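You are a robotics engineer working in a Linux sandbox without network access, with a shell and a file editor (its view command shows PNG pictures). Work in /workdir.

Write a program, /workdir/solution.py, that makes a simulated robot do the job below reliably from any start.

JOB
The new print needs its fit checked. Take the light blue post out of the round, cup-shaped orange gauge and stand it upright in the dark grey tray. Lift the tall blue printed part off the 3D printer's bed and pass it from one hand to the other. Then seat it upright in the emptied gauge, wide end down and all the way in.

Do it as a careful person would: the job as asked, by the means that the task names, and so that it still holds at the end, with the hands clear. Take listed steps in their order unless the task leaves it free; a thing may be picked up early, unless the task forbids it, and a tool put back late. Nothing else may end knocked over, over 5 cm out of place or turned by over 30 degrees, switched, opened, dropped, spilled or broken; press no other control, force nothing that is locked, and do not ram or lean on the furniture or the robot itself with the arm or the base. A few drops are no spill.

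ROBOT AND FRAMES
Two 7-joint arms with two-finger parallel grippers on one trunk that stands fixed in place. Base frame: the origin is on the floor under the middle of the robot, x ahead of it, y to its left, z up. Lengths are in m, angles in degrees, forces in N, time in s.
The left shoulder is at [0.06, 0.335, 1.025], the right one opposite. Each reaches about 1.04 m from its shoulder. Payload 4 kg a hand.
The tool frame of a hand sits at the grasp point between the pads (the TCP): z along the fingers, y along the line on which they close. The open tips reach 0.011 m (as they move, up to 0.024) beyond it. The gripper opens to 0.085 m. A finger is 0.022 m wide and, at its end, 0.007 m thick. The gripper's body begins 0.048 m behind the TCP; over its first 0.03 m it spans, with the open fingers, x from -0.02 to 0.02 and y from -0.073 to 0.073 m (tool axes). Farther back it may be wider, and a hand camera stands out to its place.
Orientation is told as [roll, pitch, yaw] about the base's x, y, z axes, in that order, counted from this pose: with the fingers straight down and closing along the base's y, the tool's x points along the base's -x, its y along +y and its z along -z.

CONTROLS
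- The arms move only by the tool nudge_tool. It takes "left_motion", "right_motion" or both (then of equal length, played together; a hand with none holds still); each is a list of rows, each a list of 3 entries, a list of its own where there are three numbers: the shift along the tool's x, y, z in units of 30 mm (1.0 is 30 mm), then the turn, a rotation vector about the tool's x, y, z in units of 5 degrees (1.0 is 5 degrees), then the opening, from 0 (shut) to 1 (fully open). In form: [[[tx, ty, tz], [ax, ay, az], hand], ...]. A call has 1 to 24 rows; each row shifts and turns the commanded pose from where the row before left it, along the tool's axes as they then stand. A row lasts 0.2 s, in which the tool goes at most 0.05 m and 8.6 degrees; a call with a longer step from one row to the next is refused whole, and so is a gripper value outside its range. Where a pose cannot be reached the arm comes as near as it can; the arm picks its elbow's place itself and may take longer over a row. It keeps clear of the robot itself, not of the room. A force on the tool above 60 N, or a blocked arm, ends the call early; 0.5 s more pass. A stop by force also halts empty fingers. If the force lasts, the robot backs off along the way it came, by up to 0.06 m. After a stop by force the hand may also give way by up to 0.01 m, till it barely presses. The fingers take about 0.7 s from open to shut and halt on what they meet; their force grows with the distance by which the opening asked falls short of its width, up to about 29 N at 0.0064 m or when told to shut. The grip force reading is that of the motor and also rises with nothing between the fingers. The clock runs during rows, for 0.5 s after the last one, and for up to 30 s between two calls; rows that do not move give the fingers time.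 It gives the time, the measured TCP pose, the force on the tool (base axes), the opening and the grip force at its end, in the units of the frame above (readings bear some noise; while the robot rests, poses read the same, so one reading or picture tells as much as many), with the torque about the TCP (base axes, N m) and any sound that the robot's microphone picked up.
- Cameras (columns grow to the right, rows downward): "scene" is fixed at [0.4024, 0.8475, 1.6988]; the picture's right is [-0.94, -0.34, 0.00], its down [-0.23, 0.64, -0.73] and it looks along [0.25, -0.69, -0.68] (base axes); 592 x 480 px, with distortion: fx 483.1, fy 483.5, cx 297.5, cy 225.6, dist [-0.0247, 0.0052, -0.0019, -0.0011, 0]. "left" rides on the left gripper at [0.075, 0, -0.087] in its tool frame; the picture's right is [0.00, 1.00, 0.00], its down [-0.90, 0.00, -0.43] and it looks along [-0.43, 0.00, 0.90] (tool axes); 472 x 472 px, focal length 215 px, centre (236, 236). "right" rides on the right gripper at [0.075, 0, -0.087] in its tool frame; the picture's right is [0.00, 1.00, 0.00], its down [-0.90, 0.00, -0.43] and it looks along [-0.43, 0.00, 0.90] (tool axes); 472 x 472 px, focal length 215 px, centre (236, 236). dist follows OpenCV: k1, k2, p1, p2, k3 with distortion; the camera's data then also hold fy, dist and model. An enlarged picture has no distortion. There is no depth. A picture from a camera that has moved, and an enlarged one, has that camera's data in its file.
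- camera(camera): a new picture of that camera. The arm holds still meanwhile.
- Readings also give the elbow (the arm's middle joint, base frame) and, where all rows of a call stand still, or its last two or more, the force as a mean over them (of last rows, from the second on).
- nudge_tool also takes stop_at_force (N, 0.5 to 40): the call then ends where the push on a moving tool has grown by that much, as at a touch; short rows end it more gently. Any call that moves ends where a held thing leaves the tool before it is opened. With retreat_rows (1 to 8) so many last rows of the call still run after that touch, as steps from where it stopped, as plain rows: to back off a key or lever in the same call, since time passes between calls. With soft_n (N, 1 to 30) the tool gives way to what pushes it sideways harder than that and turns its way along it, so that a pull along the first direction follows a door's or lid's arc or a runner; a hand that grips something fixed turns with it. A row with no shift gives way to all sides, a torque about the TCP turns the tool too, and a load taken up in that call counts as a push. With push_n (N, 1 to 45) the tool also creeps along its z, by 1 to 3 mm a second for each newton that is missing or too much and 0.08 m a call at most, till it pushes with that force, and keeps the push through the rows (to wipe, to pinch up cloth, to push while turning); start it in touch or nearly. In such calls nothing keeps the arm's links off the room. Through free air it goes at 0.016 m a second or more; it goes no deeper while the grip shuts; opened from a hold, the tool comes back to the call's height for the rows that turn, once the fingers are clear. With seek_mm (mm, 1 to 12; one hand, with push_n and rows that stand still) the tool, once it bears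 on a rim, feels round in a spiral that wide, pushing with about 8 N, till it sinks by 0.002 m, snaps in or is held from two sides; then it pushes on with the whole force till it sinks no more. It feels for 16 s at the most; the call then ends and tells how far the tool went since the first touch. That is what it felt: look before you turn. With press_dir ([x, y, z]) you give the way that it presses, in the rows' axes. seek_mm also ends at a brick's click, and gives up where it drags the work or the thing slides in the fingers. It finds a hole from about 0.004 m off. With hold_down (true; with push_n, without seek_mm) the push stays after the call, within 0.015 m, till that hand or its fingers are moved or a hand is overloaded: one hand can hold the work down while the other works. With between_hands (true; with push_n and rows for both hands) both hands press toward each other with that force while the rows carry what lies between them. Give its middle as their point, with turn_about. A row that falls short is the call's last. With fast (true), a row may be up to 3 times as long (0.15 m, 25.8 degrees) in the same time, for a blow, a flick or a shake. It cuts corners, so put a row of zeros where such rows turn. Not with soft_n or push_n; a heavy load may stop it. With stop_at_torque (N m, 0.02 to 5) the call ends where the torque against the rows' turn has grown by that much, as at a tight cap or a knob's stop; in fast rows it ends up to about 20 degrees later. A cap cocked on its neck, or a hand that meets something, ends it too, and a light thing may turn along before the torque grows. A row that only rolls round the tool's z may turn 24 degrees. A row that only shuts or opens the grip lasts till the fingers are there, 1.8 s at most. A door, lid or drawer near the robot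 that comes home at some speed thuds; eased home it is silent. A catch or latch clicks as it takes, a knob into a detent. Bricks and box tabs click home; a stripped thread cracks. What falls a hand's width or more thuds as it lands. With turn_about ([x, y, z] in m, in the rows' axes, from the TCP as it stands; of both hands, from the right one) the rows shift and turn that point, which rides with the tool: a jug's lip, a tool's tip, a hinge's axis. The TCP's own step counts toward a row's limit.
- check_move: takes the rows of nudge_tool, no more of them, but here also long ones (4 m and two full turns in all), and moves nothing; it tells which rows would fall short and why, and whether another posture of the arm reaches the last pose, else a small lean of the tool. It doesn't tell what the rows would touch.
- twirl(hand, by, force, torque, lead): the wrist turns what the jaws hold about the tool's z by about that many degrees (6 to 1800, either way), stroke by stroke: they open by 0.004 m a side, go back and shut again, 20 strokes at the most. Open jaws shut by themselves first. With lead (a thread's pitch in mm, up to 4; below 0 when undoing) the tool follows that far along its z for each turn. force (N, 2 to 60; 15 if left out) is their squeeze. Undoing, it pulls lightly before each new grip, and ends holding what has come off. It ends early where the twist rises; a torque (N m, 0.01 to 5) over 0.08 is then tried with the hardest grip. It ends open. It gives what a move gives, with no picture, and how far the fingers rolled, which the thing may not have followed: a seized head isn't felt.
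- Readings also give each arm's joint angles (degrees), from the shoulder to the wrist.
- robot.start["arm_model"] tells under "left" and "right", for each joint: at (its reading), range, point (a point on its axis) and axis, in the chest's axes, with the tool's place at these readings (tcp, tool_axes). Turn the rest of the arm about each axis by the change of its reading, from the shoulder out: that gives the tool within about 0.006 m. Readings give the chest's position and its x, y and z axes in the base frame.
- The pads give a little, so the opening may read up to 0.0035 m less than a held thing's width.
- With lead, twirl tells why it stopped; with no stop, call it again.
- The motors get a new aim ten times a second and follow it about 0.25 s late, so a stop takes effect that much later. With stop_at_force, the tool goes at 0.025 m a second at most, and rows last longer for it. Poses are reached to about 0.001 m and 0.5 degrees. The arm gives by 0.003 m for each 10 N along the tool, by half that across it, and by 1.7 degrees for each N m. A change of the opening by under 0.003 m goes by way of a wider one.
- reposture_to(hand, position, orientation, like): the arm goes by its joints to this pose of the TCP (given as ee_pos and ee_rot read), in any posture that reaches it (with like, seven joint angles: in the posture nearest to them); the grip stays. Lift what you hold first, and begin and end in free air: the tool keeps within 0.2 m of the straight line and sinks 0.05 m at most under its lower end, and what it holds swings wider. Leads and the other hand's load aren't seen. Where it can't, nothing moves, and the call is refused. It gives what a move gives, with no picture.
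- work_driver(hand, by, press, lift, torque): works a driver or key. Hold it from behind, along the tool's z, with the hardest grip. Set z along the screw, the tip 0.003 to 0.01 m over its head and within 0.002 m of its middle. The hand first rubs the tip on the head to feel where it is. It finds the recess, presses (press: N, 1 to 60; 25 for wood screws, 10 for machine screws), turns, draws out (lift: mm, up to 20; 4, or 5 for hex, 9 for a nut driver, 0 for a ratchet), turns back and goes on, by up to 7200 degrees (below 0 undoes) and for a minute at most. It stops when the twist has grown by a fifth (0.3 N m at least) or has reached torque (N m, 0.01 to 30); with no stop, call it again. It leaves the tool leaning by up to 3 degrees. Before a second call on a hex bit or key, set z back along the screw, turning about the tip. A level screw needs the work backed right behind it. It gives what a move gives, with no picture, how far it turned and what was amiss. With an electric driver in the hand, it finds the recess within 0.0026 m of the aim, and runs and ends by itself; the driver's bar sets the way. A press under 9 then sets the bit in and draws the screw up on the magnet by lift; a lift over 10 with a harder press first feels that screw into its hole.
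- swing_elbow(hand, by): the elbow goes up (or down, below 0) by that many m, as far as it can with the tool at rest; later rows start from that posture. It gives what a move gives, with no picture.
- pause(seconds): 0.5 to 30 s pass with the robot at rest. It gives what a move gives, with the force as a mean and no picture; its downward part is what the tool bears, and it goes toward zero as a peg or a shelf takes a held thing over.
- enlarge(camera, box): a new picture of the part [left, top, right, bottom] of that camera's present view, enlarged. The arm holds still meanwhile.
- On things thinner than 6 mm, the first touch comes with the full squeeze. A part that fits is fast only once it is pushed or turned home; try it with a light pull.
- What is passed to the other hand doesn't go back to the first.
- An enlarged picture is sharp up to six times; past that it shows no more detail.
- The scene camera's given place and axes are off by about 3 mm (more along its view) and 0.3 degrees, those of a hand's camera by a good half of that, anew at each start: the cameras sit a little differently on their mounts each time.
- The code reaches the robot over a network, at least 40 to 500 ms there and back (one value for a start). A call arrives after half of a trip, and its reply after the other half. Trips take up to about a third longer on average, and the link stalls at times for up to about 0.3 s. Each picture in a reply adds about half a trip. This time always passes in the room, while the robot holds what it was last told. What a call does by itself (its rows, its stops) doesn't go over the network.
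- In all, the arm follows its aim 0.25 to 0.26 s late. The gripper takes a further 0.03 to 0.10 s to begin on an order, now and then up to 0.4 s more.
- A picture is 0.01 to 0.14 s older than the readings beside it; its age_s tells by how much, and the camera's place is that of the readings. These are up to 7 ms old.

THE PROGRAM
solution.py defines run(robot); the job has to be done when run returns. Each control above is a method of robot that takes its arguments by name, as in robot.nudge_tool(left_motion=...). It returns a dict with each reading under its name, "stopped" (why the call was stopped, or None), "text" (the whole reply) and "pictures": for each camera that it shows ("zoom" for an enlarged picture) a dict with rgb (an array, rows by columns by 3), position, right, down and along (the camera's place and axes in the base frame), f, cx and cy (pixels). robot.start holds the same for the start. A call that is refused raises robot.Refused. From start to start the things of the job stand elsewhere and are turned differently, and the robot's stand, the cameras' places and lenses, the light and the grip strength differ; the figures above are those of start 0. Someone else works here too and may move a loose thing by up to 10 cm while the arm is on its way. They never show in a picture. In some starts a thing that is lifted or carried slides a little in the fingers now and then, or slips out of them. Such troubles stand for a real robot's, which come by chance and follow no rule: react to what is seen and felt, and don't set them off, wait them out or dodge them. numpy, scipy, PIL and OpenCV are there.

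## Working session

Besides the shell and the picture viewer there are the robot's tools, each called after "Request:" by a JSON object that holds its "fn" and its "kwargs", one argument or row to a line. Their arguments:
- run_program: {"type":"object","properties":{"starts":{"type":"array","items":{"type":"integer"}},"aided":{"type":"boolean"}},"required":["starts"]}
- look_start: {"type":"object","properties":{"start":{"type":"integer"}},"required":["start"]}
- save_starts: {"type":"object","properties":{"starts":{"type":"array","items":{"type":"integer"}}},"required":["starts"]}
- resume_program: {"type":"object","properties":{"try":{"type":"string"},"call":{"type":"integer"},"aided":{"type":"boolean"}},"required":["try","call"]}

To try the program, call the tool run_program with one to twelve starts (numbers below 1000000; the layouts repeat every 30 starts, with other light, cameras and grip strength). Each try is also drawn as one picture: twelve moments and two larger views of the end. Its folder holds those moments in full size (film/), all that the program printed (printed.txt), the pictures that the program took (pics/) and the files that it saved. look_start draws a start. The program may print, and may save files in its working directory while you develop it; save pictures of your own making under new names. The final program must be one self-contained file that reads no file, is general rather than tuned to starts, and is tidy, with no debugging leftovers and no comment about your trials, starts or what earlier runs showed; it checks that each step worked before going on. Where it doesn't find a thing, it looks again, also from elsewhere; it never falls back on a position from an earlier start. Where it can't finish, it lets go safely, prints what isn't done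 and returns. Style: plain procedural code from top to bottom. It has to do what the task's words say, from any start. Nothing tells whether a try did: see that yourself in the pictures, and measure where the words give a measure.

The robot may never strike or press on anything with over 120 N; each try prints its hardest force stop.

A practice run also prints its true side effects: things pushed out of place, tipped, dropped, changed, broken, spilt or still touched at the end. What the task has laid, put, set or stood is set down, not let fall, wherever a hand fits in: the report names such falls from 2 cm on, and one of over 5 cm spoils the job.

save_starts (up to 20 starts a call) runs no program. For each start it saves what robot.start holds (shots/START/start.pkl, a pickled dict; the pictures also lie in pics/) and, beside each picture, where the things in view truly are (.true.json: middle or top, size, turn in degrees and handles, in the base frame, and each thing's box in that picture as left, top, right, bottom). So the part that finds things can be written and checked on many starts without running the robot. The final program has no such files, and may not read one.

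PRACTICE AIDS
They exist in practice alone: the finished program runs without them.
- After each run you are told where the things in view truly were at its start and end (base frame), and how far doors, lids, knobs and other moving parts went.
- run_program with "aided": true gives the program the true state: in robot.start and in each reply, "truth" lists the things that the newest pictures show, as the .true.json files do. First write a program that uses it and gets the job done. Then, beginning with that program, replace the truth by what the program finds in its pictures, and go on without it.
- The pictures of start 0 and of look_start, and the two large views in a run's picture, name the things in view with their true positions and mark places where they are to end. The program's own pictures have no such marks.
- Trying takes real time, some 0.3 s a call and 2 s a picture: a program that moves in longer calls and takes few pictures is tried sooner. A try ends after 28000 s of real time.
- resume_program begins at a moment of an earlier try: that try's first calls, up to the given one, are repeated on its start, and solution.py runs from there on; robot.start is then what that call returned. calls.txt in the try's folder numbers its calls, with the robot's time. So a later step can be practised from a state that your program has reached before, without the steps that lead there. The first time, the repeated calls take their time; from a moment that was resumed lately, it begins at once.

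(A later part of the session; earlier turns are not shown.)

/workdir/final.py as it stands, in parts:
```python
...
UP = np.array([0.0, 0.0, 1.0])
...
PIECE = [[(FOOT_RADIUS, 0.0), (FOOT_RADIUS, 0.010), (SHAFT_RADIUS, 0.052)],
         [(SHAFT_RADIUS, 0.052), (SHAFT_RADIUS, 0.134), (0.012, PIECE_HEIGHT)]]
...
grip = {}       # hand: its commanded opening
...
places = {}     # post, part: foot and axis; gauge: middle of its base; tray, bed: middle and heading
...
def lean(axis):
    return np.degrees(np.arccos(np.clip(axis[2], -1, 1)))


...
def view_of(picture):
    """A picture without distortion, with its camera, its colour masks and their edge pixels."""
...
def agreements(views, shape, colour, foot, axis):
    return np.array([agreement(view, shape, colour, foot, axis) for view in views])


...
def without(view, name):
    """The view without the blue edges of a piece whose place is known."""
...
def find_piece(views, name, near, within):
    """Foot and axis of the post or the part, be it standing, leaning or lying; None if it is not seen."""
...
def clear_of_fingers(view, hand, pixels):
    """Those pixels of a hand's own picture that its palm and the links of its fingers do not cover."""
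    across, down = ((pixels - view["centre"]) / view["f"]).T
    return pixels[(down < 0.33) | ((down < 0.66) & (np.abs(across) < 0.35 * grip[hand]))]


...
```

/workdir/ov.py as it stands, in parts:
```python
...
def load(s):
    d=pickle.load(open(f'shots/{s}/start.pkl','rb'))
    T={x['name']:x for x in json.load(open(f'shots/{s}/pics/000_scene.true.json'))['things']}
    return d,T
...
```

View /workdir/dbg_1076.png

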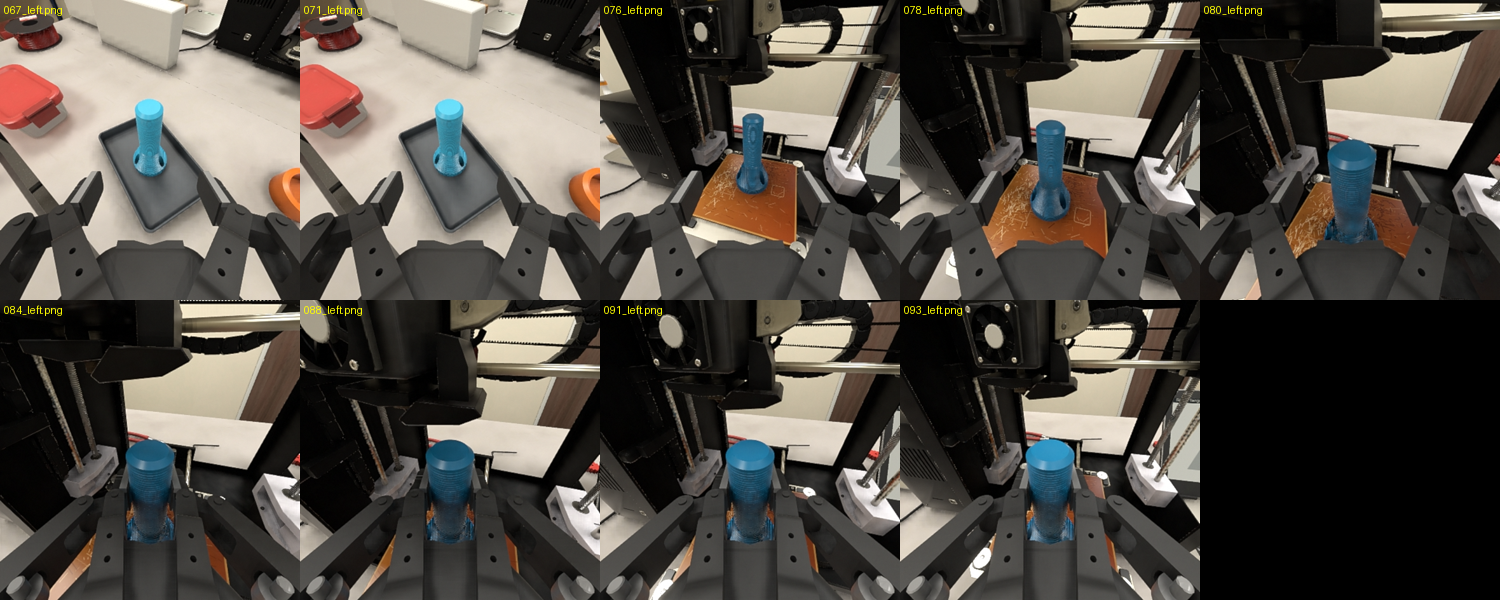

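Request:
{"fn": "run_program", "kwargs": {
  "starts": [1056,1057,1058,1059,1060,1061,1062,1063,1064,1065,1066,1067],
  "aided": false
}}

```text
start 1056: the program ran to its end; ended at 160 s after 161 calls; force stops 0; side effects: none; picture: runs/043_start1056/film.png
truly, at the start (base frame, m): light blue printed post middle [0.72, 0.269, 0.975], turned 45.0 degrees; finished parts tray middle [0.803, 0.445, 0.914], turned -92.0 degrees; blue printed part middle [0.917, 0.021, 1.058], turned 45.0 degrees; orange flange gauge middle [0.721, 0.269, 0.915], turned 45.0 degrees
truly, at the end (base frame, m): light blue printed post middle [0.8, 0.442, 0.973], turned 69.0 degrees; finished parts tray middle [0.803, 0.445, 0.914], turned -92.0 degrees; blue printed part middle [0.72, 0.275, 0.975], turned 8.0 degrees; orange flange gauge middle [0.72, 0.274, 0.915], turned 46.0 degrees; laptop middle [0.598, -0.26, 0.91], turned 45.0 degrees; rubber stamp middle [0.3, -0.378, 0.939], turned 45.0 degrees; near touch panel middle [0.294, 0.579, 0.919], turned 49.0 degrees
truly, parts that move: print bed slides from 0 (shut) to 170 (open) mm: 0 at the start, 0 to 0 on the way, 0 at the end; gantry cable chain slides from 0 (shut) to 85 (open) mm: 0 at the start, 0 to 0.1 on the way, 0.1 at the end; bed cable chain slides from 0 (shut) to 85 (open) mm: 0 at the start, 0 to 0 on the way, 0 at the end; print head slides from 0 (shut) to 110 (open) mm: 0 at the start, 0 to 0 on the way, 0 at the end; left airtight box clip turns from 0 (shut) to 95 (open) degrees: 0 at the start, 0 to 0 on the way, 0 at the end; printer gantry slides from 0 (shut) to 168 (open) mm: 0 at the start, 0 to 0.1 on the way, 0.1 at the end; head cable chain slides from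 0 (shut) to 55 (open) mm: 0 at the start, 0 to 0 on the way, 0 at the end
The post stands in the tray and the part is seated in the gauge.

start 1057: the program ran to its end; ended at 231 s after 193 calls; force stops 0; side effects: none; picture: runs/043_start1057/film.png
truly, at the start (base frame, m): light blue printed post middle [0.605, 0.322, 0.975], turned 45.0 degrees; finished parts tray middle [0.537, 0.539, 0.914], turned -137.0 degrees; blue printed part middle [0.917, 0.091, 1.058], turned 45.0 degrees; orange flange gauge middle [0.605, 0.322, 0.915], turned 45.0 degrees; laptop middle [0.598, -0.189, 0.91], turned 45.0 degrees; rubber stamp middle [0.3, -0.308, 0.939], turned 45.0 degrees; near touch panel middle [0.294, 0.65, 0.919], turned 49.0 degrees; laptop lid middle [0.751, -0.343, 1.026], turned to 128.1 degrees (shut 0.0, open 135.0)
truly, at the end (base frame, m): light blue printed post middle [0.538, 0.544, 0.973], turned 80.0 degrees; finished parts tray middle [0.537, 0.539, 0.914], turned -137.0 degrees; blue printed part middle [0.598, 0.328, 0.975], turned 4.0 degrees; orange flange gauge middle [0.598, 0.328, 0.915], turned 45.0 degrees; laptop middle [0.598, -0.189, 0.91], turned 45.0 degrees; rubber stamp middle [0.3, -0.308, 0.939], turned 45.0 degrees; job card middle [0.41, -0.396, 0.901], turned 135.0 degrees; laptop lid middle [0.751, -0.343, 1.026], turned to 128.1 degrees (shut 0.0, open 135.0)
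truly, parts that move: laptop lid turns from 0 (shut) to 135 (open) degrees: 128.1 at the start, 128.1 to 128.1 on the way, 128.1 at the end; print bed slides from 0 (shut) to 170 (open) mm: 0 at the start, 0 to 0 on the way, 0 at the end; bed cable chain slides from 0 (shut) to 85 (open) mm: 0 at the start, 0 to 0 on the way, 0 at the end; left airtight box clip turns from 0 (shut) to 95 (open) degrees: 0 at the start, 0 to 0 on the way, 0 at the end; near touch panel stop button slides from 0 (shut) to 5 (open) mm: -0 at the start, -0 to -0 on the way, -0 at the end; gantry cable chain slides from 0 (shut) to 85 (open) mm: 0 at the start, 0 to 0.1 on the way, 0.1 at the end; print head slides from 0 (shut) to 110 (open) mm: 0 at the start, 0 to 0 on the way, 0 at the end; printer gantry slides from 0 (shut) to 168 (open) mm: 0 at the start, 0 to 0.1 on the way, 0.1 at the end
Trying to pass the part from hand to hand: the part has slid to the tips of the left fingers
The post stands in the tray and the part is seated in the gauge.

start 1058: the program ran to its end; ended at 162 s after 169 calls; force stops 0; side effects: none; picture: runs/043_start1058/film.png
truly, at the start (base frame, m): light blue printed post middle [0.631, 0.136, 0.975], turned 45.0 degrees; finished parts tray middle [0.745, 0.371, 0.914], turned 112.0 degrees; blue printed part middle [0.988, -0.05, 1.058], turned 45.0 degrees; orange flange gauge middle [0.631, 0.136, 0.915], turned 45.0 degrees; near touch panel middle [0.365, 0.508, 0.919], turned 49.0 degrees; near touch panel stop button middle [0.385, 0.633, 0.951], slid to -0.0 (shut 0.0, open 0.005); rubber stamp middle [0.371, -0.449, 0.939], turned 45.0 degrees
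truly, at the end (base frame, m): light blue printed post middle [0.748, 0.367, 0.973], turned 79.0 degrees; finished parts tray middle [0.745, 0.371, 0.914], turned 112.0 degrees; blue printed part middle [0.625, 0.138, 0.975], turned 9.0 degrees; orange flange gauge middle [0.625, 0.137, 0.915], turned 45.0 degrees; near touch panel middle [0.365, 0.508, 0.919], turned 49.0 degrees; laptop middle [0.668, -0.331, 0.91], turned 45.0 degrees; near touch panel stop button middle [0.385, 0.633, 0.951], slid to -0.0 (shut 0.0, open 0.005); rubber stamp middle [0.371, -0.449, 0.939], turned 45.0 degrees
truly, parts that move: near touch panel stop button slides from 0 (shut) to 5 (open) mm: -0 at the start, -0 to -0 on the way, -0 at the end; left airtight box clip turns from 0 (shut) to 95 (open) degrees: 0 at the start, 0 to 0 on the way, 0 at the end; print bed slides from 0 (shut) to 170 (open) mm: 0 at the start, 0 to 0 on the way, -0 at the end; right airtight box clip turns from 0 (shut) to 95 (open) degrees: 0 at the start, 0 to 0 on the way, 0 at the end; gantry cable chain slides from 0 (shut) to 85 (open) mm: 0 at the start, 0 to 0.1 on the way, 0.1 at the end; print head slides from 0 (shut) to 110 (open) mm: 0 at the start, 0 to 0 on the way, 0 at the end; printer gantry slides from 0 (shut) to 168 (open) mm: 0 at the start, 0 to 0.1 on the way, 0.1 at the end; bed cable chain slides from 0 (shut) to 85 (open) mm: 0 at the start, 0 to 0 on the way, -0 at the end
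The post stands in the tray and the part is seated in the gauge.

start 1059: the program ran to its end; ended at 150 s after 169 calls; force stops 0; side effects: none; picture: runs/043_start1059/film.png
truly, at the start (base frame, m): light blue printed post middle [0.631, 0.277, 0.975], turned 45.0 degrees; finished parts tray middle [0.852, 0.491, 0.914], turned -85.0 degrees; blue printed part middle [0.952, 0.056, 1.058], turned 45.0 degrees; orange flange gauge middle [0.631, 0.277, 0.915], turned 45.0 degrees; near touch panel middle [0.329, 0.615, 0.919], turned 49.0 degrees; rubber stamp middle [0.336, -0.343, 0.939], turned 45.0 degrees; near touch panel stop button middle [0.35, 0.739, 0.951], slid to -0.0 (shut 0.0, open 0.005); laptop middle [0.633, -0.225, 0.91], turned 45.0 degrees
truly, at the end (base frame, m): light blue printed post middle [0.85, 0.497, 0.973], turned 72.0 degrees; finished parts tray middle [0.852, 0.491, 0.914], turned -85.0 degrees; blue printed part middle [0.626, 0.282, 0.975], turned 13.0 degrees; orange flange gauge middle [0.626, 0.282, 0.915], turned 46.0 degrees; laptop middle [0.633, -0.225, 0.91], turned 45.0 degrees; rubber stamp middle [0.336, -0.343, 0.939], turned 45.0 degrees; job card middle [0.445, -0.431, 0.901], turned 135.0 degrees
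truly, parts that move: near touch panel stop button slides from 0 (shut) to 5 (open) mm: -0 at the start, -0 to -0 on the way, -0 at the end; print bed slides from 0 (shut) to 170 (open) mm: 0 at the start, 0 to 0 on the way, 0 at the end; left airtight box clip turns from 0 (shut) to 95 (open) degrees: 0 at the start, 0 to 0 on the way, 0 at the end; gantry cable chain slides from 0 (shut) to 85 (open) mm: 0 at the start, 0 to 0 on the way, 0 at the end; bed cable chain slides from 0 (shut) to 85 (open) mm: 0 at the start, 0 to 0 on the way, 0 at the end; print head slides from 0 (shut) to 110 (open) mm: 0 at the start, 0 to 0 on the way, 0 at the end; printer gantry slides from 0 (shut) to 168 (open) mm: 0 at the start, 0 to 0.1 on the way, 0.1 at the end; head cable chain slides from 0 (shut) to 55 (open) mm: 0 at the start, 0 to 0 on the way, 0 at the end
The post stands in the tray and the part is seated in the gauge.

start 1060: the program ran to its end; ended at 145 s after 165 calls; force stops 0; side effects: none; picture: runs/043_start1060/film.png
truly, at the start (base frame, m): light blue printed post middle [0.64, 0.286, 0.975], turned 45.0 degrees; finished parts tray middle [0.738, 0.45, 0.914], turned 54.0 degrees; blue printed part middle [0.917, 0.021, 1.058], turned 45.0 degrees; orange flange gauge middle [0.64, 0.286, 0.915], turned 45.0 degrees; near touch panel middle [0.294, 0.579, 0.919], turned 49.0 degrees; laptop middle [0.598, -0.26, 0.91], turned 45.0 degrees; rubber stamp middle [0.3, -0.378, 0.939], turned 45.0 degrees
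truly, at the end (base frame, m): light blue printed post middle [0.738, 0.451, 0.973], turned 69.0 degrees; finished parts tray middle [0.738, 0.45, 0.914], turned 54.0 degrees; blue printed part middle [0.636, 0.29, 0.975], turned 12.0 degrees; orange flange gauge middle [0.636, 0.29, 0.915], turned 45.0 degrees; laptop middle [0.598, -0.26, 0.91], turned 45.0 degrees; rubber stamp middle [0.3, -0.378, 0.939], turned 45.0 degrees; near touch panel middle [0.294, 0.579, 0.919], turned 49.0 degrees
truly, parts that move: near touch panel stop button slides from 0 (shut) to 5 (open) mm: -0 at the start, -0 to -0 on the way, -0 at the end; print bed slides from 0 (shut) to 170 (open) mm: 0 at the start, 0 to 0 on the way, 0 at the end; bed cable chain slides from 0 (shut) to 85 (open) mm: 0 at the start, 0 to 0 on the way, 0 at the end; gantry cable chain slides from 0 (shut) to 85 (open) mm: 0 at the start, 0 to 0 on the way, 0 at the end; left airtight box clip turns from 0 (shut) to 95 (open) degrees: 0 at the start, 0 to 0 on the way, 0 at the end; print head slides from 0 (shut) to 110 (open) mm: 0 at the start, 0 to 0 on the way, 0 at the end; printer gantry slides from 0 (shut) to 168 (open) mm: 0 at the start, 0 to 0.1 on the way, 0.1 at the end; head cable chain slides from 0 (shut) to 55 (open) mm: 0 at the start, 0 to 0 on the way, 0 at the end
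The post stands in the tray and the part is seated in the gauge.

start 1061: the program ran to its end; ended at 219 s after 161 calls; force stops 0; side effects: none; picture: runs/043_start1061/film.png
truly, at the start (base frame, m): light blue printed post middle [0.621, 0.267, 0.975], turned 45.0 degrees; finished parts tray middle [0.729, 0.408, 0.914], turned -179.0 degrees; blue printed part middle [0.917, 0.021, 1.058], turned 45.0 degrees; orange flange gauge middle [0.621, 0.267, 0.915], turned 45.0 degrees; laptop middle [0.598, -0.26, 0.91], turned 45.0 degrees
truly, at the end (base frame, m): light blue printed post middle [0.725, 0.41, 0.973], turned 67.0 degrees; finished parts tray middle [0.729, 0.408, 0.914], turned -179.0 degrees; blue printed part middle [0.621, 0.273, 0.975], turned 12.0 degrees; orange flange gauge middle [0.621, 0.273, 0.915], turned 46.0 degrees; laptop middle [0.598, -0.26, 0.91], turned 45.0 degrees; rubber stamp middle [0.3, -0.378, 0.939], turned 45.0 degrees; near touch panel middle [0.294, 0.579, 0.919], turned 49.0 degrees
truly, parts that move: print bed slides from 0 (shut) to 170 (open) mm: 0 at the start, 0 to 0 on the way, 0 at the end; bed cable chain slides from 0 (shut) to 85 (open) mm: 0 at the start, 0 to 0 on the way, 0 at the end; gantry cable chain slides from 0 (shut) to 85 (open) mm: 0 at the start, 0 to 0.1 on the way, 0.1 at the end; left airtight box clip turns from 0 (shut) to 95 (open) degrees: 0 at the start, 0 to 0 on the way, 0 at the end; print head slides from 0 (shut) to 110 (open) mm: 0 at the start, 0 to 0 on the way, 0 at the end; printer gantry slides from 0 (shut) to 168 (open) mm: 0 at the start, 0 to 0.1 on the way, 0.1 at the end; head cable chain slides from 0 (shut) to 55 (open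) mm: 0 at the start, 0 to 0 on the way, 0 at the end
The post stands in the tray and the part is seated in the gauge.

start 1062: the program ran to its end; ended at 145 s after 167 calls; force stops 0; side effects: none; picture: runs/043_start1062/film.png
truly, at the start (base frame, m): light blue printed post middle [0.625, 0.272, 0.975], turned 45.0 degrees; finished parts tray middle [0.839, 0.424, 0.914], turned 45.0 degrees; blue printed part middle [0.952, 0.056, 1.058], turned 45.0 degrees; orange flange gauge middle [0.625, 0.271, 0.915], turned 45.0 degrees; laptop middle [0.633, -0.225, 0.91], turned 45.0 degrees; rubber stamp middle [0.336, -0.343, 0.939], turned 45.0 degrees
truly, at the end (base frame, m): light blue printed post middle [0.837, 0.425, 0.973], turned 68.0 degrees; finished parts tray middle [0.839, 0.424, 0.914], turned 45.0 degrees; blue printed part middle [0.621, 0.275, 0.975], turned 13.0 degrees; orange flange gauge middle [0.622, 0.275, 0.915], turned 45.0 degrees; laptop middle [0.633, -0.225, 0.91], turned 45.0 degrees; rubber stamp middle [0.336, -0.343, 0.939], turned 45.0 degrees; job card middle [0.445, -0.431, 0.901], turned 135.0 degrees; near touch panel middle [0.329, 0.615, 0.919], turned 49.0 degrees
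truly, parts that move: print bed slides from 0 (shut) to 170 (open) mm: 0 at the start, 0 to 0 on the way, 0 at the end; gantry cable chain slides from 0 (shut) to 85 (open) mm: 0 at the start, 0 to 0 on the way, 0 at the end; bed cable chain slides from 0 (shut) to 85 (open) mm: 0 at the start, 0 to 0 on the way, 0 at the end; left airtight box clip turns from 0 (shut) to 95 (open) degrees: 0 at the start, 0 to 0 on the way, 0 at the end; print head slides from 0 (shut) to 110 (open) mm: 0 at the start, 0 to 0 on the way, 0 at the end; printer gantry slides from 0 (shut) to 168 (open) mm: 0 at the start, 0 to 0.1 on the way, 0.1 at the end; head cable chain slides from 0 (shut) to 55 (open) mm: 0 at the start, 0 to 0 on the way, 0 at the end
The post stands in the tray and the part is seated in the gauge.

start 1063: the program ran to its end; ended at 156 s after 171 calls; force stops 0; side effects: none; picture: runs/043_start1063/film.png
truly, at the start (base frame, m): light blue printed post middle [0.634, 0.281, 0.975], turned 45.0 degrees; finished parts tray middle [0.886, 0.537, 0.914], turned -51.0 degrees; blue printed part middle [0.952, 0.056, 1.058], turned 45.0 degrees; orange flange gauge middle [0.634, 0.281, 0.915], turned 45.0 degrees; near touch panel middle [0.329, 0.615, 0.919], turned 49.0 degrees; rubber stamp middle [0.336, -0.343, 0.939], turned 45.0 degrees; laptop middle [0.633, -0.225, 0.91], turned 45.0 degrees
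truly, at the end (base frame, m): light blue printed post middle [0.891, 0.541, 0.973], turned 74.0 degrees; finished parts tray middle [0.886, 0.537, 0.914], turned -51.0 degrees; blue printed part middle [0.628, 0.286, 0.975], turned 11.0 degrees; orange flange gauge middle [0.628, 0.285, 0.915], turned 46.0 degrees; laptop middle [0.633, -0.225, 0.91], turned 45.0 degrees; rubber stamp middle [0.336, -0.343, 0.939], turned 45.0 degrees; job card middle [0.445, -0.431, 0.901], turned 135.0 degrees
truly, parts that move: print bed slides from 0 (shut) to 170 (open) mm: 0 at the start, 0 to 0 on the way, 0 at the end; left airtight box clip turns from 0 (shut) to 95 (open) degrees: 0 at the start, 0 to 0 on the way, 0 at the end; gantry cable chain slides from 0 (shut) to 85 (open) mm: 0 at the start, 0 to 0 on the way, 0 at the end; bed cable chain slides from 0 (shut) to 85 (open) mm: 0 at the start, 0 to 0 on the way, 0 at the end; print head slides from 0 (shut) to 110 (open) mm: 0 at the start, 0 to 0 on the way, 0 at the end; printer gantry slides from 0 (shut) to 168 (open) mm: 0 at the start, 0 to 0.1 on the way, 0.1 at the end; head cable chain slides from 0 (shut) to 55 (open) mm: 0 at the start, 0 to 0 on the way, 0 at the end; near touch panel stop button slides from 0 (shut) to 5 (open) mm: -0 at the start, -0 to -0 on the way, -0 at the end
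The post stands in the tray and the part is seated in the gauge.

start 1064: the program ran to its end; ended at 214 s after 173 calls; force stops 0; side effects: none; picture: runs/043_start1064/film.png
truly, at the start (base frame, m): light blue printed post middle [0.613, 0.259, 0.975], turned 45.0 degrees; finished parts tray middle [0.885, 0.551, 0.914], turned 34.0 degrees; blue printed part middle [0.917, 0.021, 1.058], turned 45.0 degrees; orange flange gauge middle [0.613, 0.259, 0.915], turned 45.0 degrees; laptop middle [0.598, -0.26, 0.91], turned 45.0 degrees
truly, at the end (base frame, m): light blue printed post middle [0.891, 0.552, 0.973], turned 77.0 degrees; finished parts tray middle [0.885, 0.551, 0.914], turned 34.0 degrees; blue printed part middle [0.608, 0.263, 0.975], turned 11.0 degrees; orange flange gauge middle [0.608, 0.263, 0.915], turned 45.0 degrees; laptop middle [0.598, -0.26, 0.91], turned 45.0 degrees; rubber stamp middle [0.3, -0.378, 0.939], turned 45.0 degrees; near touch panel middle [0.294, 0.579, 0.919], turned 49.0 degrees
truly, parts that move: print bed slides from 0 (shut) to 170 (open) mm: 0 at the start, 0 to 0 on the way, -0 at the end; bed cable chain slides from 0 (shut) to 85 (open) mm: 0 at the start, 0 to 0 on the way, -0 at the end; gantry cable chain slides from 0 (shut) to 85 (open) mm: 0 at the start, 0 to 0.1 on the way, 0.1 at the end; left airtight box clip turns from 0 (shut) to 95 (open) degrees: 0 at the start, 0 to 0 on the way, 0 at the end; print head slides from 0 (shut) to 110 (open) mm: 0 at the start, 0 to 0 on the way, 0 at the end; printer gantry slides from 0 (shut) to 168 (open) mm: 0 at the start, 0 to 0.1 on the way, 0.1 at the end; head cable chain slides from 0 (shut) to 55 (open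) mm: 0 at the start, 0 to 0 on the way, 0 at the end; near touch panel stop button slides from 0 (shut) to 5 (open) mm: -0 at the start, -0 to -0 on the way, -0 at the end
The post stands in the tray and the part is seated in the gauge.

start 1065: the program ran to its end; ended at 186 s after 193 calls; force stops 0; side effects: none; picture: runs/043_start1065/film.png
truly, at the start (base frame, m): light blue printed post middle [0.522, 0.24, 0.975], turned 45.0 degrees; finished parts tray middle [0.554, 0.447, 0.914], turned -137.0 degrees; blue printed part middle [0.882, 0.056, 1.058], turned 45.0 degrees; orange flange gauge middle [0.523, 0.24, 0.915], turned 45.0 degrees; near touch panel middle [0.259, 0.615, 0.919], turned 49.0 degrees; laptop middle [0.562, -0.225, 0.91], turned 45.0 degrees
truly, at the end (base frame, m): light blue printed post middle [0.553, 0.449, 0.973], turned 77.0 degrees; finished parts tray middle [0.554, 0.447, 0.914], turned -137.0 degrees; blue printed part middle [0.517, 0.242, 0.975], turned 24.0 degrees; orange flange gauge middle [0.517, 0.242, 0.915], turned 44.0 degrees; laptop middle [0.562, -0.225, 0.91], turned 45.0 degrees; rubber stamp middle [0.265, -0.343, 0.939], turned 45.0 degrees; laptop lid middle [0.715, -0.378, 1.026], turned to 128.1 degrees (shut 0.0, open 135.0); job card middle [0.375, -0.431, 0.901], turned 135.0 degrees
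truly, parts that move: laptop lid turns from 0 (shut) to 135 (open) degrees: 128.1 at the start, 128.1 to 128.1 on the way, 128.1 at the end; print bed slides from 0 (shut) to 170 (open) mm: 0 at the start, 0 to 0 on the way, 0 at the end; left airtight box clip turns from 0 (shut) to 95 (open) degrees: 0 at the start, 0 to 0 on the way, 0 at the end; gantry cable chain slides from 0 (shut) to 85 (open) mm: 0 at the start, 0 to 0.1 on the way, 0.1 at the end; print head slides from 0 (shut) to 110 (open) mm: 0 at the start, 0 to 0 on the way, 0 at the end; printer gantry slides from 0 (shut) to 168 (open) mm: 0 at the start, 0 to 0.2 on the way, 0.2 at the end; bed cable chain slides from 0 (shut) to 85 (open) mm: 0 at the start, 0 to 0 on the way, 0 at the end; head cable chain slides from 0 (shut) to 55 (open) mm: 0 at the start, 0 to 0 on the way, 0 at the end
Trying to pass the part from hand to hand: the part has slid to the tips of the left fingers
The post stands in the tray and the part is seated in the gauge.

start 1066: the program ran to its end; ended at 181 s after 171 calls; force stops 0; side effects: none; picture: runs/043_start1066/film.png
truly, at the start (base frame, m): light blue printed post middle [0.534, 0.252, 0.975], turned 45.0 degrees; finished parts tray middle [0.797, 0.49, 0.914], turned 122.0 degrees; blue printed part middle [0.882, 0.056, 1.058], turned 45.0 degrees; orange flange gauge middle [0.535, 0.252, 0.915], turned 45.0 degrees; laptop middle [0.562, -0.225, 0.91], turned 45.0 degrees; rubber stamp middle [0.265, -0.343, 0.939], turned 45.0 degrees
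truly, at the end (base frame, m): light blue printed post middle [0.789, 0.487, 0.973], turned 76.0 degrees; finished parts tray middle [0.797, 0.49, 0.914], turned 122.0 degrees; blue printed part middle [0.529, 0.254, 0.975], turned 16.0 degrees; orange flange gauge middle [0.529, 0.254, 0.915], turned 44.0 degrees; laptop middle [0.562, -0.225, 0.91], turned 45.0 degrees; laptop lid middle [0.715, -0.378, 1.026], turned to 128.1 degrees (shut 0.0, open 135.0)
truly, parts that move: laptop lid turns from 0 (shut) to 135 (open) degrees: 128.1 at the start, 128.1 to 128.1 on the way, 128.1 at the end; print bed slides from 0 (shut) to 170 (open) mm: 0 at the start, 0 to 0 on the way, 0 at the end; left airtight box clip turns from 0 (shut) to 95 (open) degrees: 0 at the start, 0 to 0 on the way, 0 at the end; gantry cable chain slides from 0 (shut) to 85 (open) mm: 0 at the start, 0 to 0.1 on the way, 0.1 at the end; bed cable chain slides from 0 (shut) to 85 (open) mm: 0 at the start, 0 to 0 on the way, 0 at the end; print head slides from 0 (shut) to 110 (open) mm: 0 at the start, 0 to 0 on the way, 0 at the end; printer gantry slides from 0 (shut) to 168 (open) mm: 0 at the start, 0 to 0.1 on the way, 0.1 at the end; head cable chain slides from 0 (shut) to 55 (open) mm: 0 at the start, 0 to 0 on the way, 0 at the end
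The post stands in the tray and the part is seated in the gauge.

start 1067: the program ran to its end; ended at 159 s after 171 calls; force stops 0; side effects: none; picture: runs/043_start1067/film.png
truly, at the start (base frame, m): light blue printed post middle [0.594, 0.24, 0.975], turned 45.0 degrees; finished parts tray middle [0.681, 0.544, 0.914], turned 175.0 degrees; blue printed part middle [0.917, 0.021, 1.058], turned 45.0 degrees; orange flange gauge middle [0.594, 0.24, 0.915], turned 45.0 degrees; near touch panel middle [0.294, 0.579, 0.919], turned 49.0 degrees
truly, at the end (base frame, m): light blue printed post middle [0.681, 0.551, 0.973], turned 83.0 degrees; finished parts tray middle [0.681, 0.544, 0.914], turned 175.0 degrees; blue printed part middle [0.592, 0.245, 0.975], turned 13.0 degrees; orange flange gauge middle [0.592, 0.244, 0.915], turned 45.0 degrees; laptop middle [0.598, -0.26, 0.91], turned 45.0 degrees; rubber stamp middle [0.3, -0.378, 0.939], turned 45.0 degrees; near touch panel middle [0.294, 0.579, 0.919], turned 49.0 degrees
truly, parts that move: print bed slides from 0 (shut) to 170 (open) mm: 0 at the start, 0 to 0 on the way, 0 at the end; left airtight box clip turns from 0 (shut) to 95 (open) degrees: 0 at the start, 0 to 0 on the way, 0 at the end; near touch panel stop button slides from 0 (shut) to 5 (open) mm: -0 at the start, -0 to -0 on the way, -0 at the end; right airtight box clip turns from 0 (shut) to 95 (open) degrees: 0 at the start, 0 to 0 on the way, 0 at the end; far touch panel stop button slides from 0 (shut) to 5 (open) mm: -0 at the start, -0 to -0 on the way, -0 at the end; gantry cable chain slides from 0 (shut) to 85 (open) mm: 0 at the start, 0 to 0 on the way, 0 at the end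; print head slides from 0 (shut) to 110 (open) mm: 0 at the start, 0 to 0 on the way, 0 at the end; printer gantry slides from 0 (shut) to 168 (open) mm: 0 at the start, 0 to 0.1 on the way, 0.1 at the end
The post stands in the tray and the part is seated in the gauge.
```

```bash
cd /workdir && md5sum solution.py final_v5.py && grep -nE "open\(|truth|pickle|json|import os|sleep|TODO|debug" solution.py; grep -n "#" solution.py | cut -c1-150; python3 -m pyflakes solution.py
```

```text
b3a9c2b9b1aa7a87b8c3a4b631952f6d  solution.py
b3a9c2b9b1aa7a87b8c3a4b631952f6d  final_v5.py
18:# The round things are given as convex sections of (radius, height) rings.
19:# The post and the printed part have the same shape; either is called a piece.
23:SUNK_PIECE = [[(0.0285, 0.022), (SHAFT_RADIUS, 0.052)], PIECE[1]]   # what shows of a piece that sits in the gauge
29:# Heights of the bench top and the printer's bed, and the highest that a grasp point may go under the print head.
31:# Half the bed's width, and how far to the side of its middle the bench is safe to put things on.
33:# Heights at which a held foot and an empty hand travel.
38:# Where a hand waits (position, heading, dip), and a posture there that is far from the joints' ends.
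41:# A posture with the wrist turned over, which allows those grasps from above that the first one does not.
43:# A hand as spheres (x, y, z, radius) in the tool frame: its fingers, and its body with the wrist and the camera.
52:readings = {}   # the robot's newest readings
53:aimed = {}      # hand: its commanded position and axes
54:grip = {}       # hand: its commanded opening
55:held = {}       # hand: name, foot and axis of its piece, in the tool frame
56:places = {}     # post, part: foot and axis; gauge: middle of its base; tray, bed: middle and heading
109:# ---------------------------------------------------------------- seeing
200:                # An edge inside the outline may be that of something in front, so it counts for less.
321:        # One distant view cannot tell a standing piece from one that lies farther off; it only confirms a place.
389:        # An arm may hide much of the tray, so it counts as unmoved until bare bench shows where it was last seen.
414:# ---------------------------------------------------------------- keeping clear
509:# ---------------------------------------------------------------- moving
627:# ---------------------------------------------------------------- looking
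713:# ---------------------------------------------------------------- handling a piece
745:        # A piece slides down, so an outline that has risen is more likely that of something blue behind it.
865:            # Shut fingers may be resting on top of what slipped out of them.
1016:# ---------------------------------------------------------------- the job
python3.13: No module named pyflakes
```

```bash
cd /workdir && md5sum solution.py runs/042_start1076/solution.py runs/043_start1067/solution.py && grep -H -E "Trying|Not done|While|keeps" runs/04[23]_*/printed.txt; grep -l "The post stands in the tray and the part is seated" runs/04[23]_*/printed.txt | wc -l
python3 - <<'E'
from PIL import Image
W=Image.new('RGB',(1280,1800))
for i,r in enumerate(('043_start1057','043_start1065','042_start1069')):
    W.paste(Image.open(f'runs/{r}/film.png').convert('RGB').crop((0,0,1280,600)),(0,600*i))
W.save('dbg_slides.png')
E
```

```text
b3a9c2b9b1aa7a87b8c3a4b631952f6d  solution.py
b3a9c2b9b1aa7a87b8c3a4b631952f6d  runs/042_start1076/solution.py
b3a9c2b9b1aa7a87b8c3a4b631952f6d  runs/043_start1067/solution.py
runs/042_start1069/printed.txt:Trying to pass the part from hand to hand: the part has slid to the tips of the left fingers
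runs/042_start1076/printed.txt:Trying to pass the part from hand to hand: the part slipped out of the left hand
runs/042_start1076/printed.txt:Trying to pass the part from hand to hand: the part slipped out of the left hand
runs/042_start1077/printed.txt:Trying to pass the part from hand to hand: the part slipped out of the left hand
runs/042_start1077/printed.txt:Trying to pass the part from hand to hand: the part slipped out of the left hand
runs/043_start1057/printed.txt:Trying to pass the part from hand to hand: the part has slid to the tips of the left fingers
runs/043_start1065/printed.txt:Trying to pass the part from hand to hand: the part has slid to the tips of the left fingers
24
```

View /workdir/dbg_slides.png

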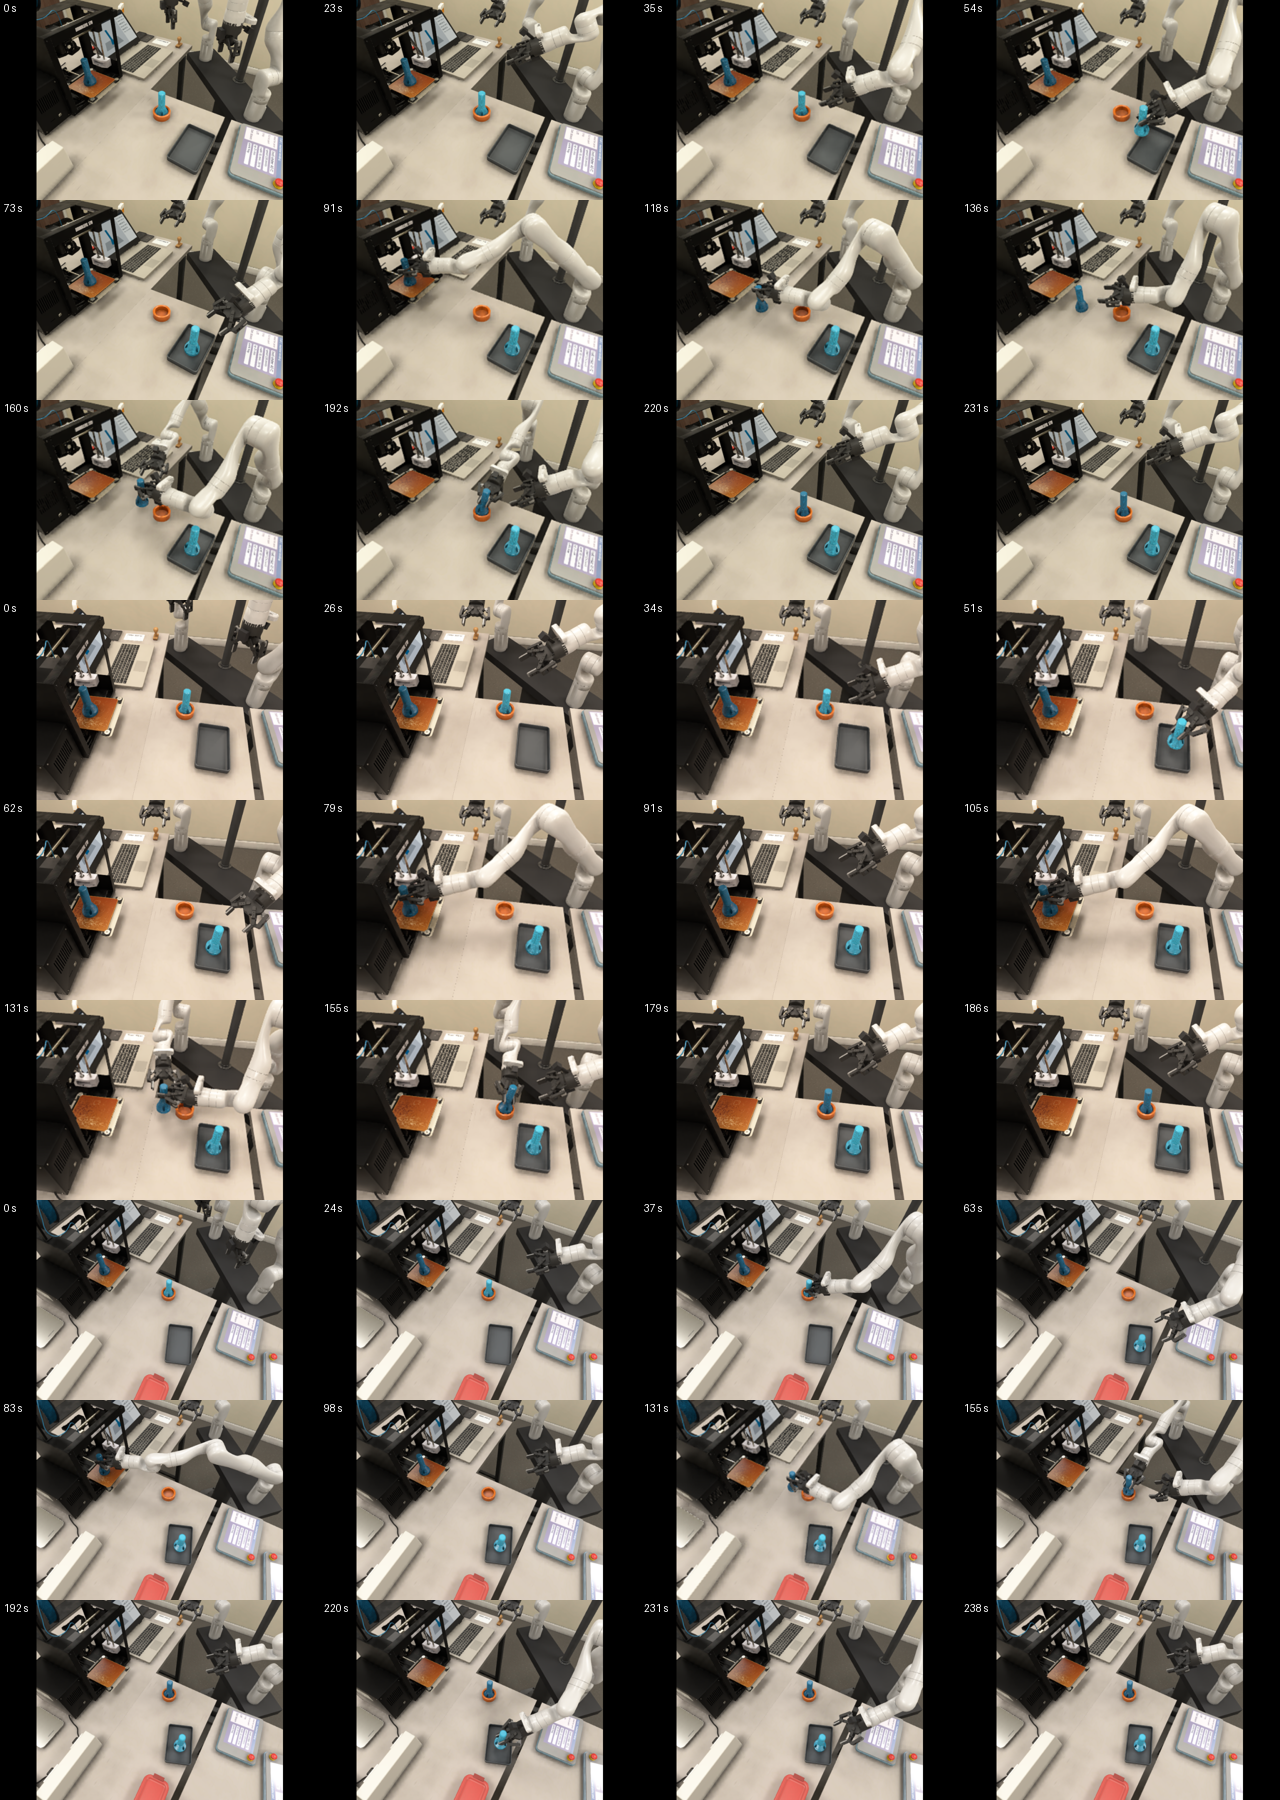

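```bash
cd /workdir && sed -n 185,242p runs/042_start1069/calls.txt | tr '\n' ';' | cut -c1-1800; echo; ls runs/042_start1069/pics/*.png | xargs -n1 basename | tr '\n' ' '; echo; cat replay.py; cat runs/042_start1069/pics/$(ls runs/042_start1069/pics | grep scene.json | tail -1)
```

```text
185 187.1 s nudge_tool;186 187.3 s check_move;187 189.2 s nudge_tool;188 189.3 s camera;189 189.6 s camera;190 189.9 s camera;191 192.2 s camera;192 192.5 s camera;193 192.7 s camera;194 193.2 s camera;195 193.5 s camera;196 193.8 s camera;197 194.3 s camera;198 194.6 s camera;199 194.8 s camera;200 197.2 s check_move;201 199.4 s nudge_tool;202 199.6 s camera;203 199.9 s camera;204 200.2 s camera;205 204.8 s nudge_tool;206 205.0 s check_move;207 207.6 s nudge_tool;208 207.8 s camera;209 209.5 s nudge_tool;210 209.7 s camera;211 211.8 s nudge_tool;212 211.9 s camera;213 214.5 s nudge_tool;214 214.7 s camera;215 214.9 s camera;216 215.2 s camera;217 215.7 s check_move;218 217.3 s nudge_tool;219 217.5 s camera;220 219.2 s nudge_tool;221 219.3 s camera;222 219.6 s camera;223 219.9 s camera;224 220.2 s camera;225 224.0 s nudge_tool;226 224.2 s camera;227 226.0 s nudge_tool;228 227.8 s nudge_tool;229 228.0 s camera;230 228.3 s camera;231 228.6 s camera;232 231.1 s camera;233 231.3 s camera;234 231.6 s camera;235 232.1 s camera;236 232.4 s camera;237 232.7 s camera;238 233.9 s camera;239 234.2 s camera;240 234.5 s camera;241 234.8 s check_move;242 237.9 s nudge_tool;

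000_left.png 000_right.png 000_scene.png 005_scene.png 006_right.png 007_left.png 008_scene.png 009_right.png 010_left.png 011_scene.png 012_right.png 013_left.png 014_scene.png 015_right.png 016_left.png 017_scene.png 018_right.png 019_left.png 024_left.png 026_left.png 028_left.png 031_scene.png 032_left.png 033_right.png 036_left.png 038_left.png 041_left.png 043_left.png 045_left.png 048_left.png 050_left.png 052_left.png 054_left.png 057_left.png 058_scene.png 059_left.png 060_right.png 062_left.png 066_scene.png 067_right.png 068_left.png 069_scene.png 070_right.png 071_left.png 072_scene.png 073_left.png 074_right.png 075_scene.png 076_right.png 077_left.png 082_left.png 084_left.png 086_left.png 089_scene.png 090_left.png 091_right.png 094_left.png 102_scene.png 103_left.png 104_right.png 105_scene.png 106_right.png 107_left.png 112_left.png 114_left.png 116_left.png 119_scene.png 120_left.png 121_right.png 124_left.png 126_left.png 129_left.png 131_left.png 133_left.png 135_left.png 139_left.png 141_left.png 143_left.png 145_left.png 148_left.png 150_left.png 153_left.png 154_right.png 157_left.png 158_right.png 160_right.png 167_scene.png 168_right.png 169_left.png 172_right.png 174_right.png 176_right.png 177_scene.png 178_right.png 179_left.png 180_right.png 181_left.png 196_right.png 199_scene.png 200_right.png 201_left.png 202_scene.png 203_right.png 204_left.png 209_scene.png 210_right.png 211_left.png 212_scene.png 213_right.png 214_left.png 215_scene.png 216_right.png 217_left.png 218_scene.png 219_right.png 220_left.png 223_scene.png 224_right.png 225_left.png 229_left.png 231_left.png 234_left.png 236_scene.png 237_left.png 238_right.png 241_left.png 243_left.png 244_scene.png 245_left.png 246_right.png 248_left.png 251_scene.png 252_right.png 253_left.png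 254_scene.png 255_right.png 256_left.png 257_scene.png 258_right.png 259_left.png 260_scene.png 261_right.png 262_left.png 
import sys,os,itertools,pickle
os.environ['OMP_NUM_THREADS']=os.environ['OPENBLAS_NUM_THREADS']='1'
exec(open('dv.py').read())
if sys.argv[1]=='old': exec(open('/tmp/d_old.py').read()+open('/tmp/e_old.py').read())
class R:
    def __init__(s,G): s.G={f['cam']:f['pic'] for f in G}
    def camera(s,camera): return {'pictures':{camera:s.G[camera]}}
def groups(run):
    G=[]
    for f in frames(run):
        if G and (f['i']!=G[-1]['i']+1 or f['stack']!=G[-1]['stack'] or f['cam'] in [g['cam'] for g in G]): yield G;G=[]
        G.append(f)
    yield G
def one(run):
    out=[]
    for G in groups(run):
        f=G[-1];st=f['stack'];T=f['T'];rb=R(G)
        for d,k in((places,'places'),(held,'held'),(aimed,'aimed'),(grip,'grip')): d.clear();d.update(G[0]['state'][k])
        readings.update(f['now']);tag=(run[5:],G[0]['i'])
        def perr(kind,m,p):
            out.append((kind,tag,m,None if p is None else 1000*(p[0]+.069*p[1]-T[m]['centre']),None if p is None else lean(p[1])-T[m]['tilt']))
        if 'part' not in places: continue
        if 'locate' in st:
            V=look(rb,*[g['cam'] for g in G]);g=find_gauge(V,places['gauge'],.15)
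            out.append(('gauge'+('@seat' if 'seat_part' in st and 'right' in held else ''),tag,'gauge',None if g is None else 1000*level(g-T['gauge']['centre']),0))
            if 'locate_piece' in st:
                for m in('post','part'):
                    if m not in [h[0] for h in held.values()]: perr('piece',m,find_piece(V,m,places[m][0],.2))
        elif 'fit_in_hand' in st:
            h=G[0]['cam'];p,A=measured(h)
            if 'close_on' in st:
                m=min(('post','part'),key=lambda m:apart(places[m][0],p));fo,ax=A.T@(places[m][0]-p),A.T@places[m][1]
            else: m,fo,ax=held[h]
            s=fit_in_hand(rb,h,m,fo,ax,len(G)>1)
            perr('close' if 'close_on' in st else 'hold%d'%len(G),m,s and (p+A@s[0],A@s[1]))
        elif 'pick_up' in st:
            h=G[0]['cam'];m=min(('post','part'),key=lambda m:apart(places[m][0],measured(h)[0]+.08*measured(h)[1][:,2]))
            perr('pick',m,find_piece(look(rb,h),m,places[m][0],.05))
    return out
from multiprocessing import Pool
res=sum(Pool(os.cpu_count()).map(one,sys.argv[2:],1),[])
for kind in sorted({r[0] for r in res}):
    rs=[r for r in res if r[0]==kind];e=np.array([np.linalg.norm(r[3]) for r in rs if r[3] is not None])
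    print(kind,len(rs),'none',len(rs)-len(e),'err50/90/99/max',np.percentile(e,[50,90,99,100]).round(1),'tilt',round(max(abs(r[4]) for r in rs if r[3] is not None),1),
      'worst',[(r[1],r[2]) for r in sorted((r for r in rs if r[3] is not None),key=lambda r:-np.linalg.norm(r[3]))[:2]],'none:',[(r[1],r[2]) for r in rs if r[3] is None][:3])
{"position": [0.8625, 0.7982, 1.8776], "right": [-0.9624, 0.2716, 0.0], "down": [0.2309, 0.818, -0.5269], "along": [-0.1431, -0.5071, -0.8499], "f": 457.8, "cx": 297.5, "cy": 225.6, "fy": 458.2, "dist": [-0.0247, 0.0052, -0.0019, -0.0011, 0], "model": "radial", "age_s": 0.041}
```

```bash
cd /workdir && cat > r1069.py <<'E'
import sys,json,os
from PIL import Image
exec(open(os.environ.get('SRC','final.py')).read())
d='runs/042_start1069/pics/'
def pic(n):
    j=json.load(open(d+n+'.json'));j['rgb']=np.array(Image.open(d+n+'.png').convert('RGB'));return j
def vw(n):
    v=view_of(pic(n));c=n[4:]
    if c!='scene':
        v['blue blobs']=[b for b in (clear_of_fingers(v,c,b) for b in v['blue blobs']) if len(b)>15]
    return v
grip.update(left=1.,right=1.)
places.update(gauge=np.array([.653,.238,.9]),bed=(np.array([.988,.021,.989]),135.),part=(np.array([.653,.238,.906]),UP))
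true=np.array([.69,.543,.904])
for g in (('066_scene','067_right','068_left'),('209_scene','210_right','211_left'),('215_scene','216_right','217_left'),('218_scene','219_right','220_left'),('223_scene','224_right','225_left'),('251_scene','252_right','253_left')):
    V=[vw(n) for n in g]
    p=find_piece(V,'post',true,.2)
    print(g[0],None if p is None else (p[0].round(4),round(lean(p[1]),1),agreements([without(v,'part') for v in V],PIECE,'blue',*p).round(2)))
W=Image.new('RGB',(592+472*2,480))
for n,x in (('209_scene',0),('210_right',592),('211_left',592+472)): W.paste(Image.open(d+n+'.png'),(x,0))
W.save('dbg_1069.png')
E
python3 r1069.py
```

```text
066_scene (array([0.6904, 0.5457, 0.9054]), np.float64(0.0), array([0.62, 0.8 , 0.91]))
209_scene (array([0.6756, 0.5078, 0.9199]), np.float64(43.2), array([0.5 , 0.76, 0.14]))
215_scene (array([0.6756, 0.5074, 0.9201]), np.float64(43.3), array([0.51, 0.76, 0.15]))
218_scene None
223_scene (array([0.6878, 0.5453, 0.9049]), np.float64(0.0), array([0.77, 0.77, 0.95]))
251_scene (array([0.6901, 0.5451, 0.9052]), np.float64(0.0), array([0.66, 0.86, 0.95]))
```

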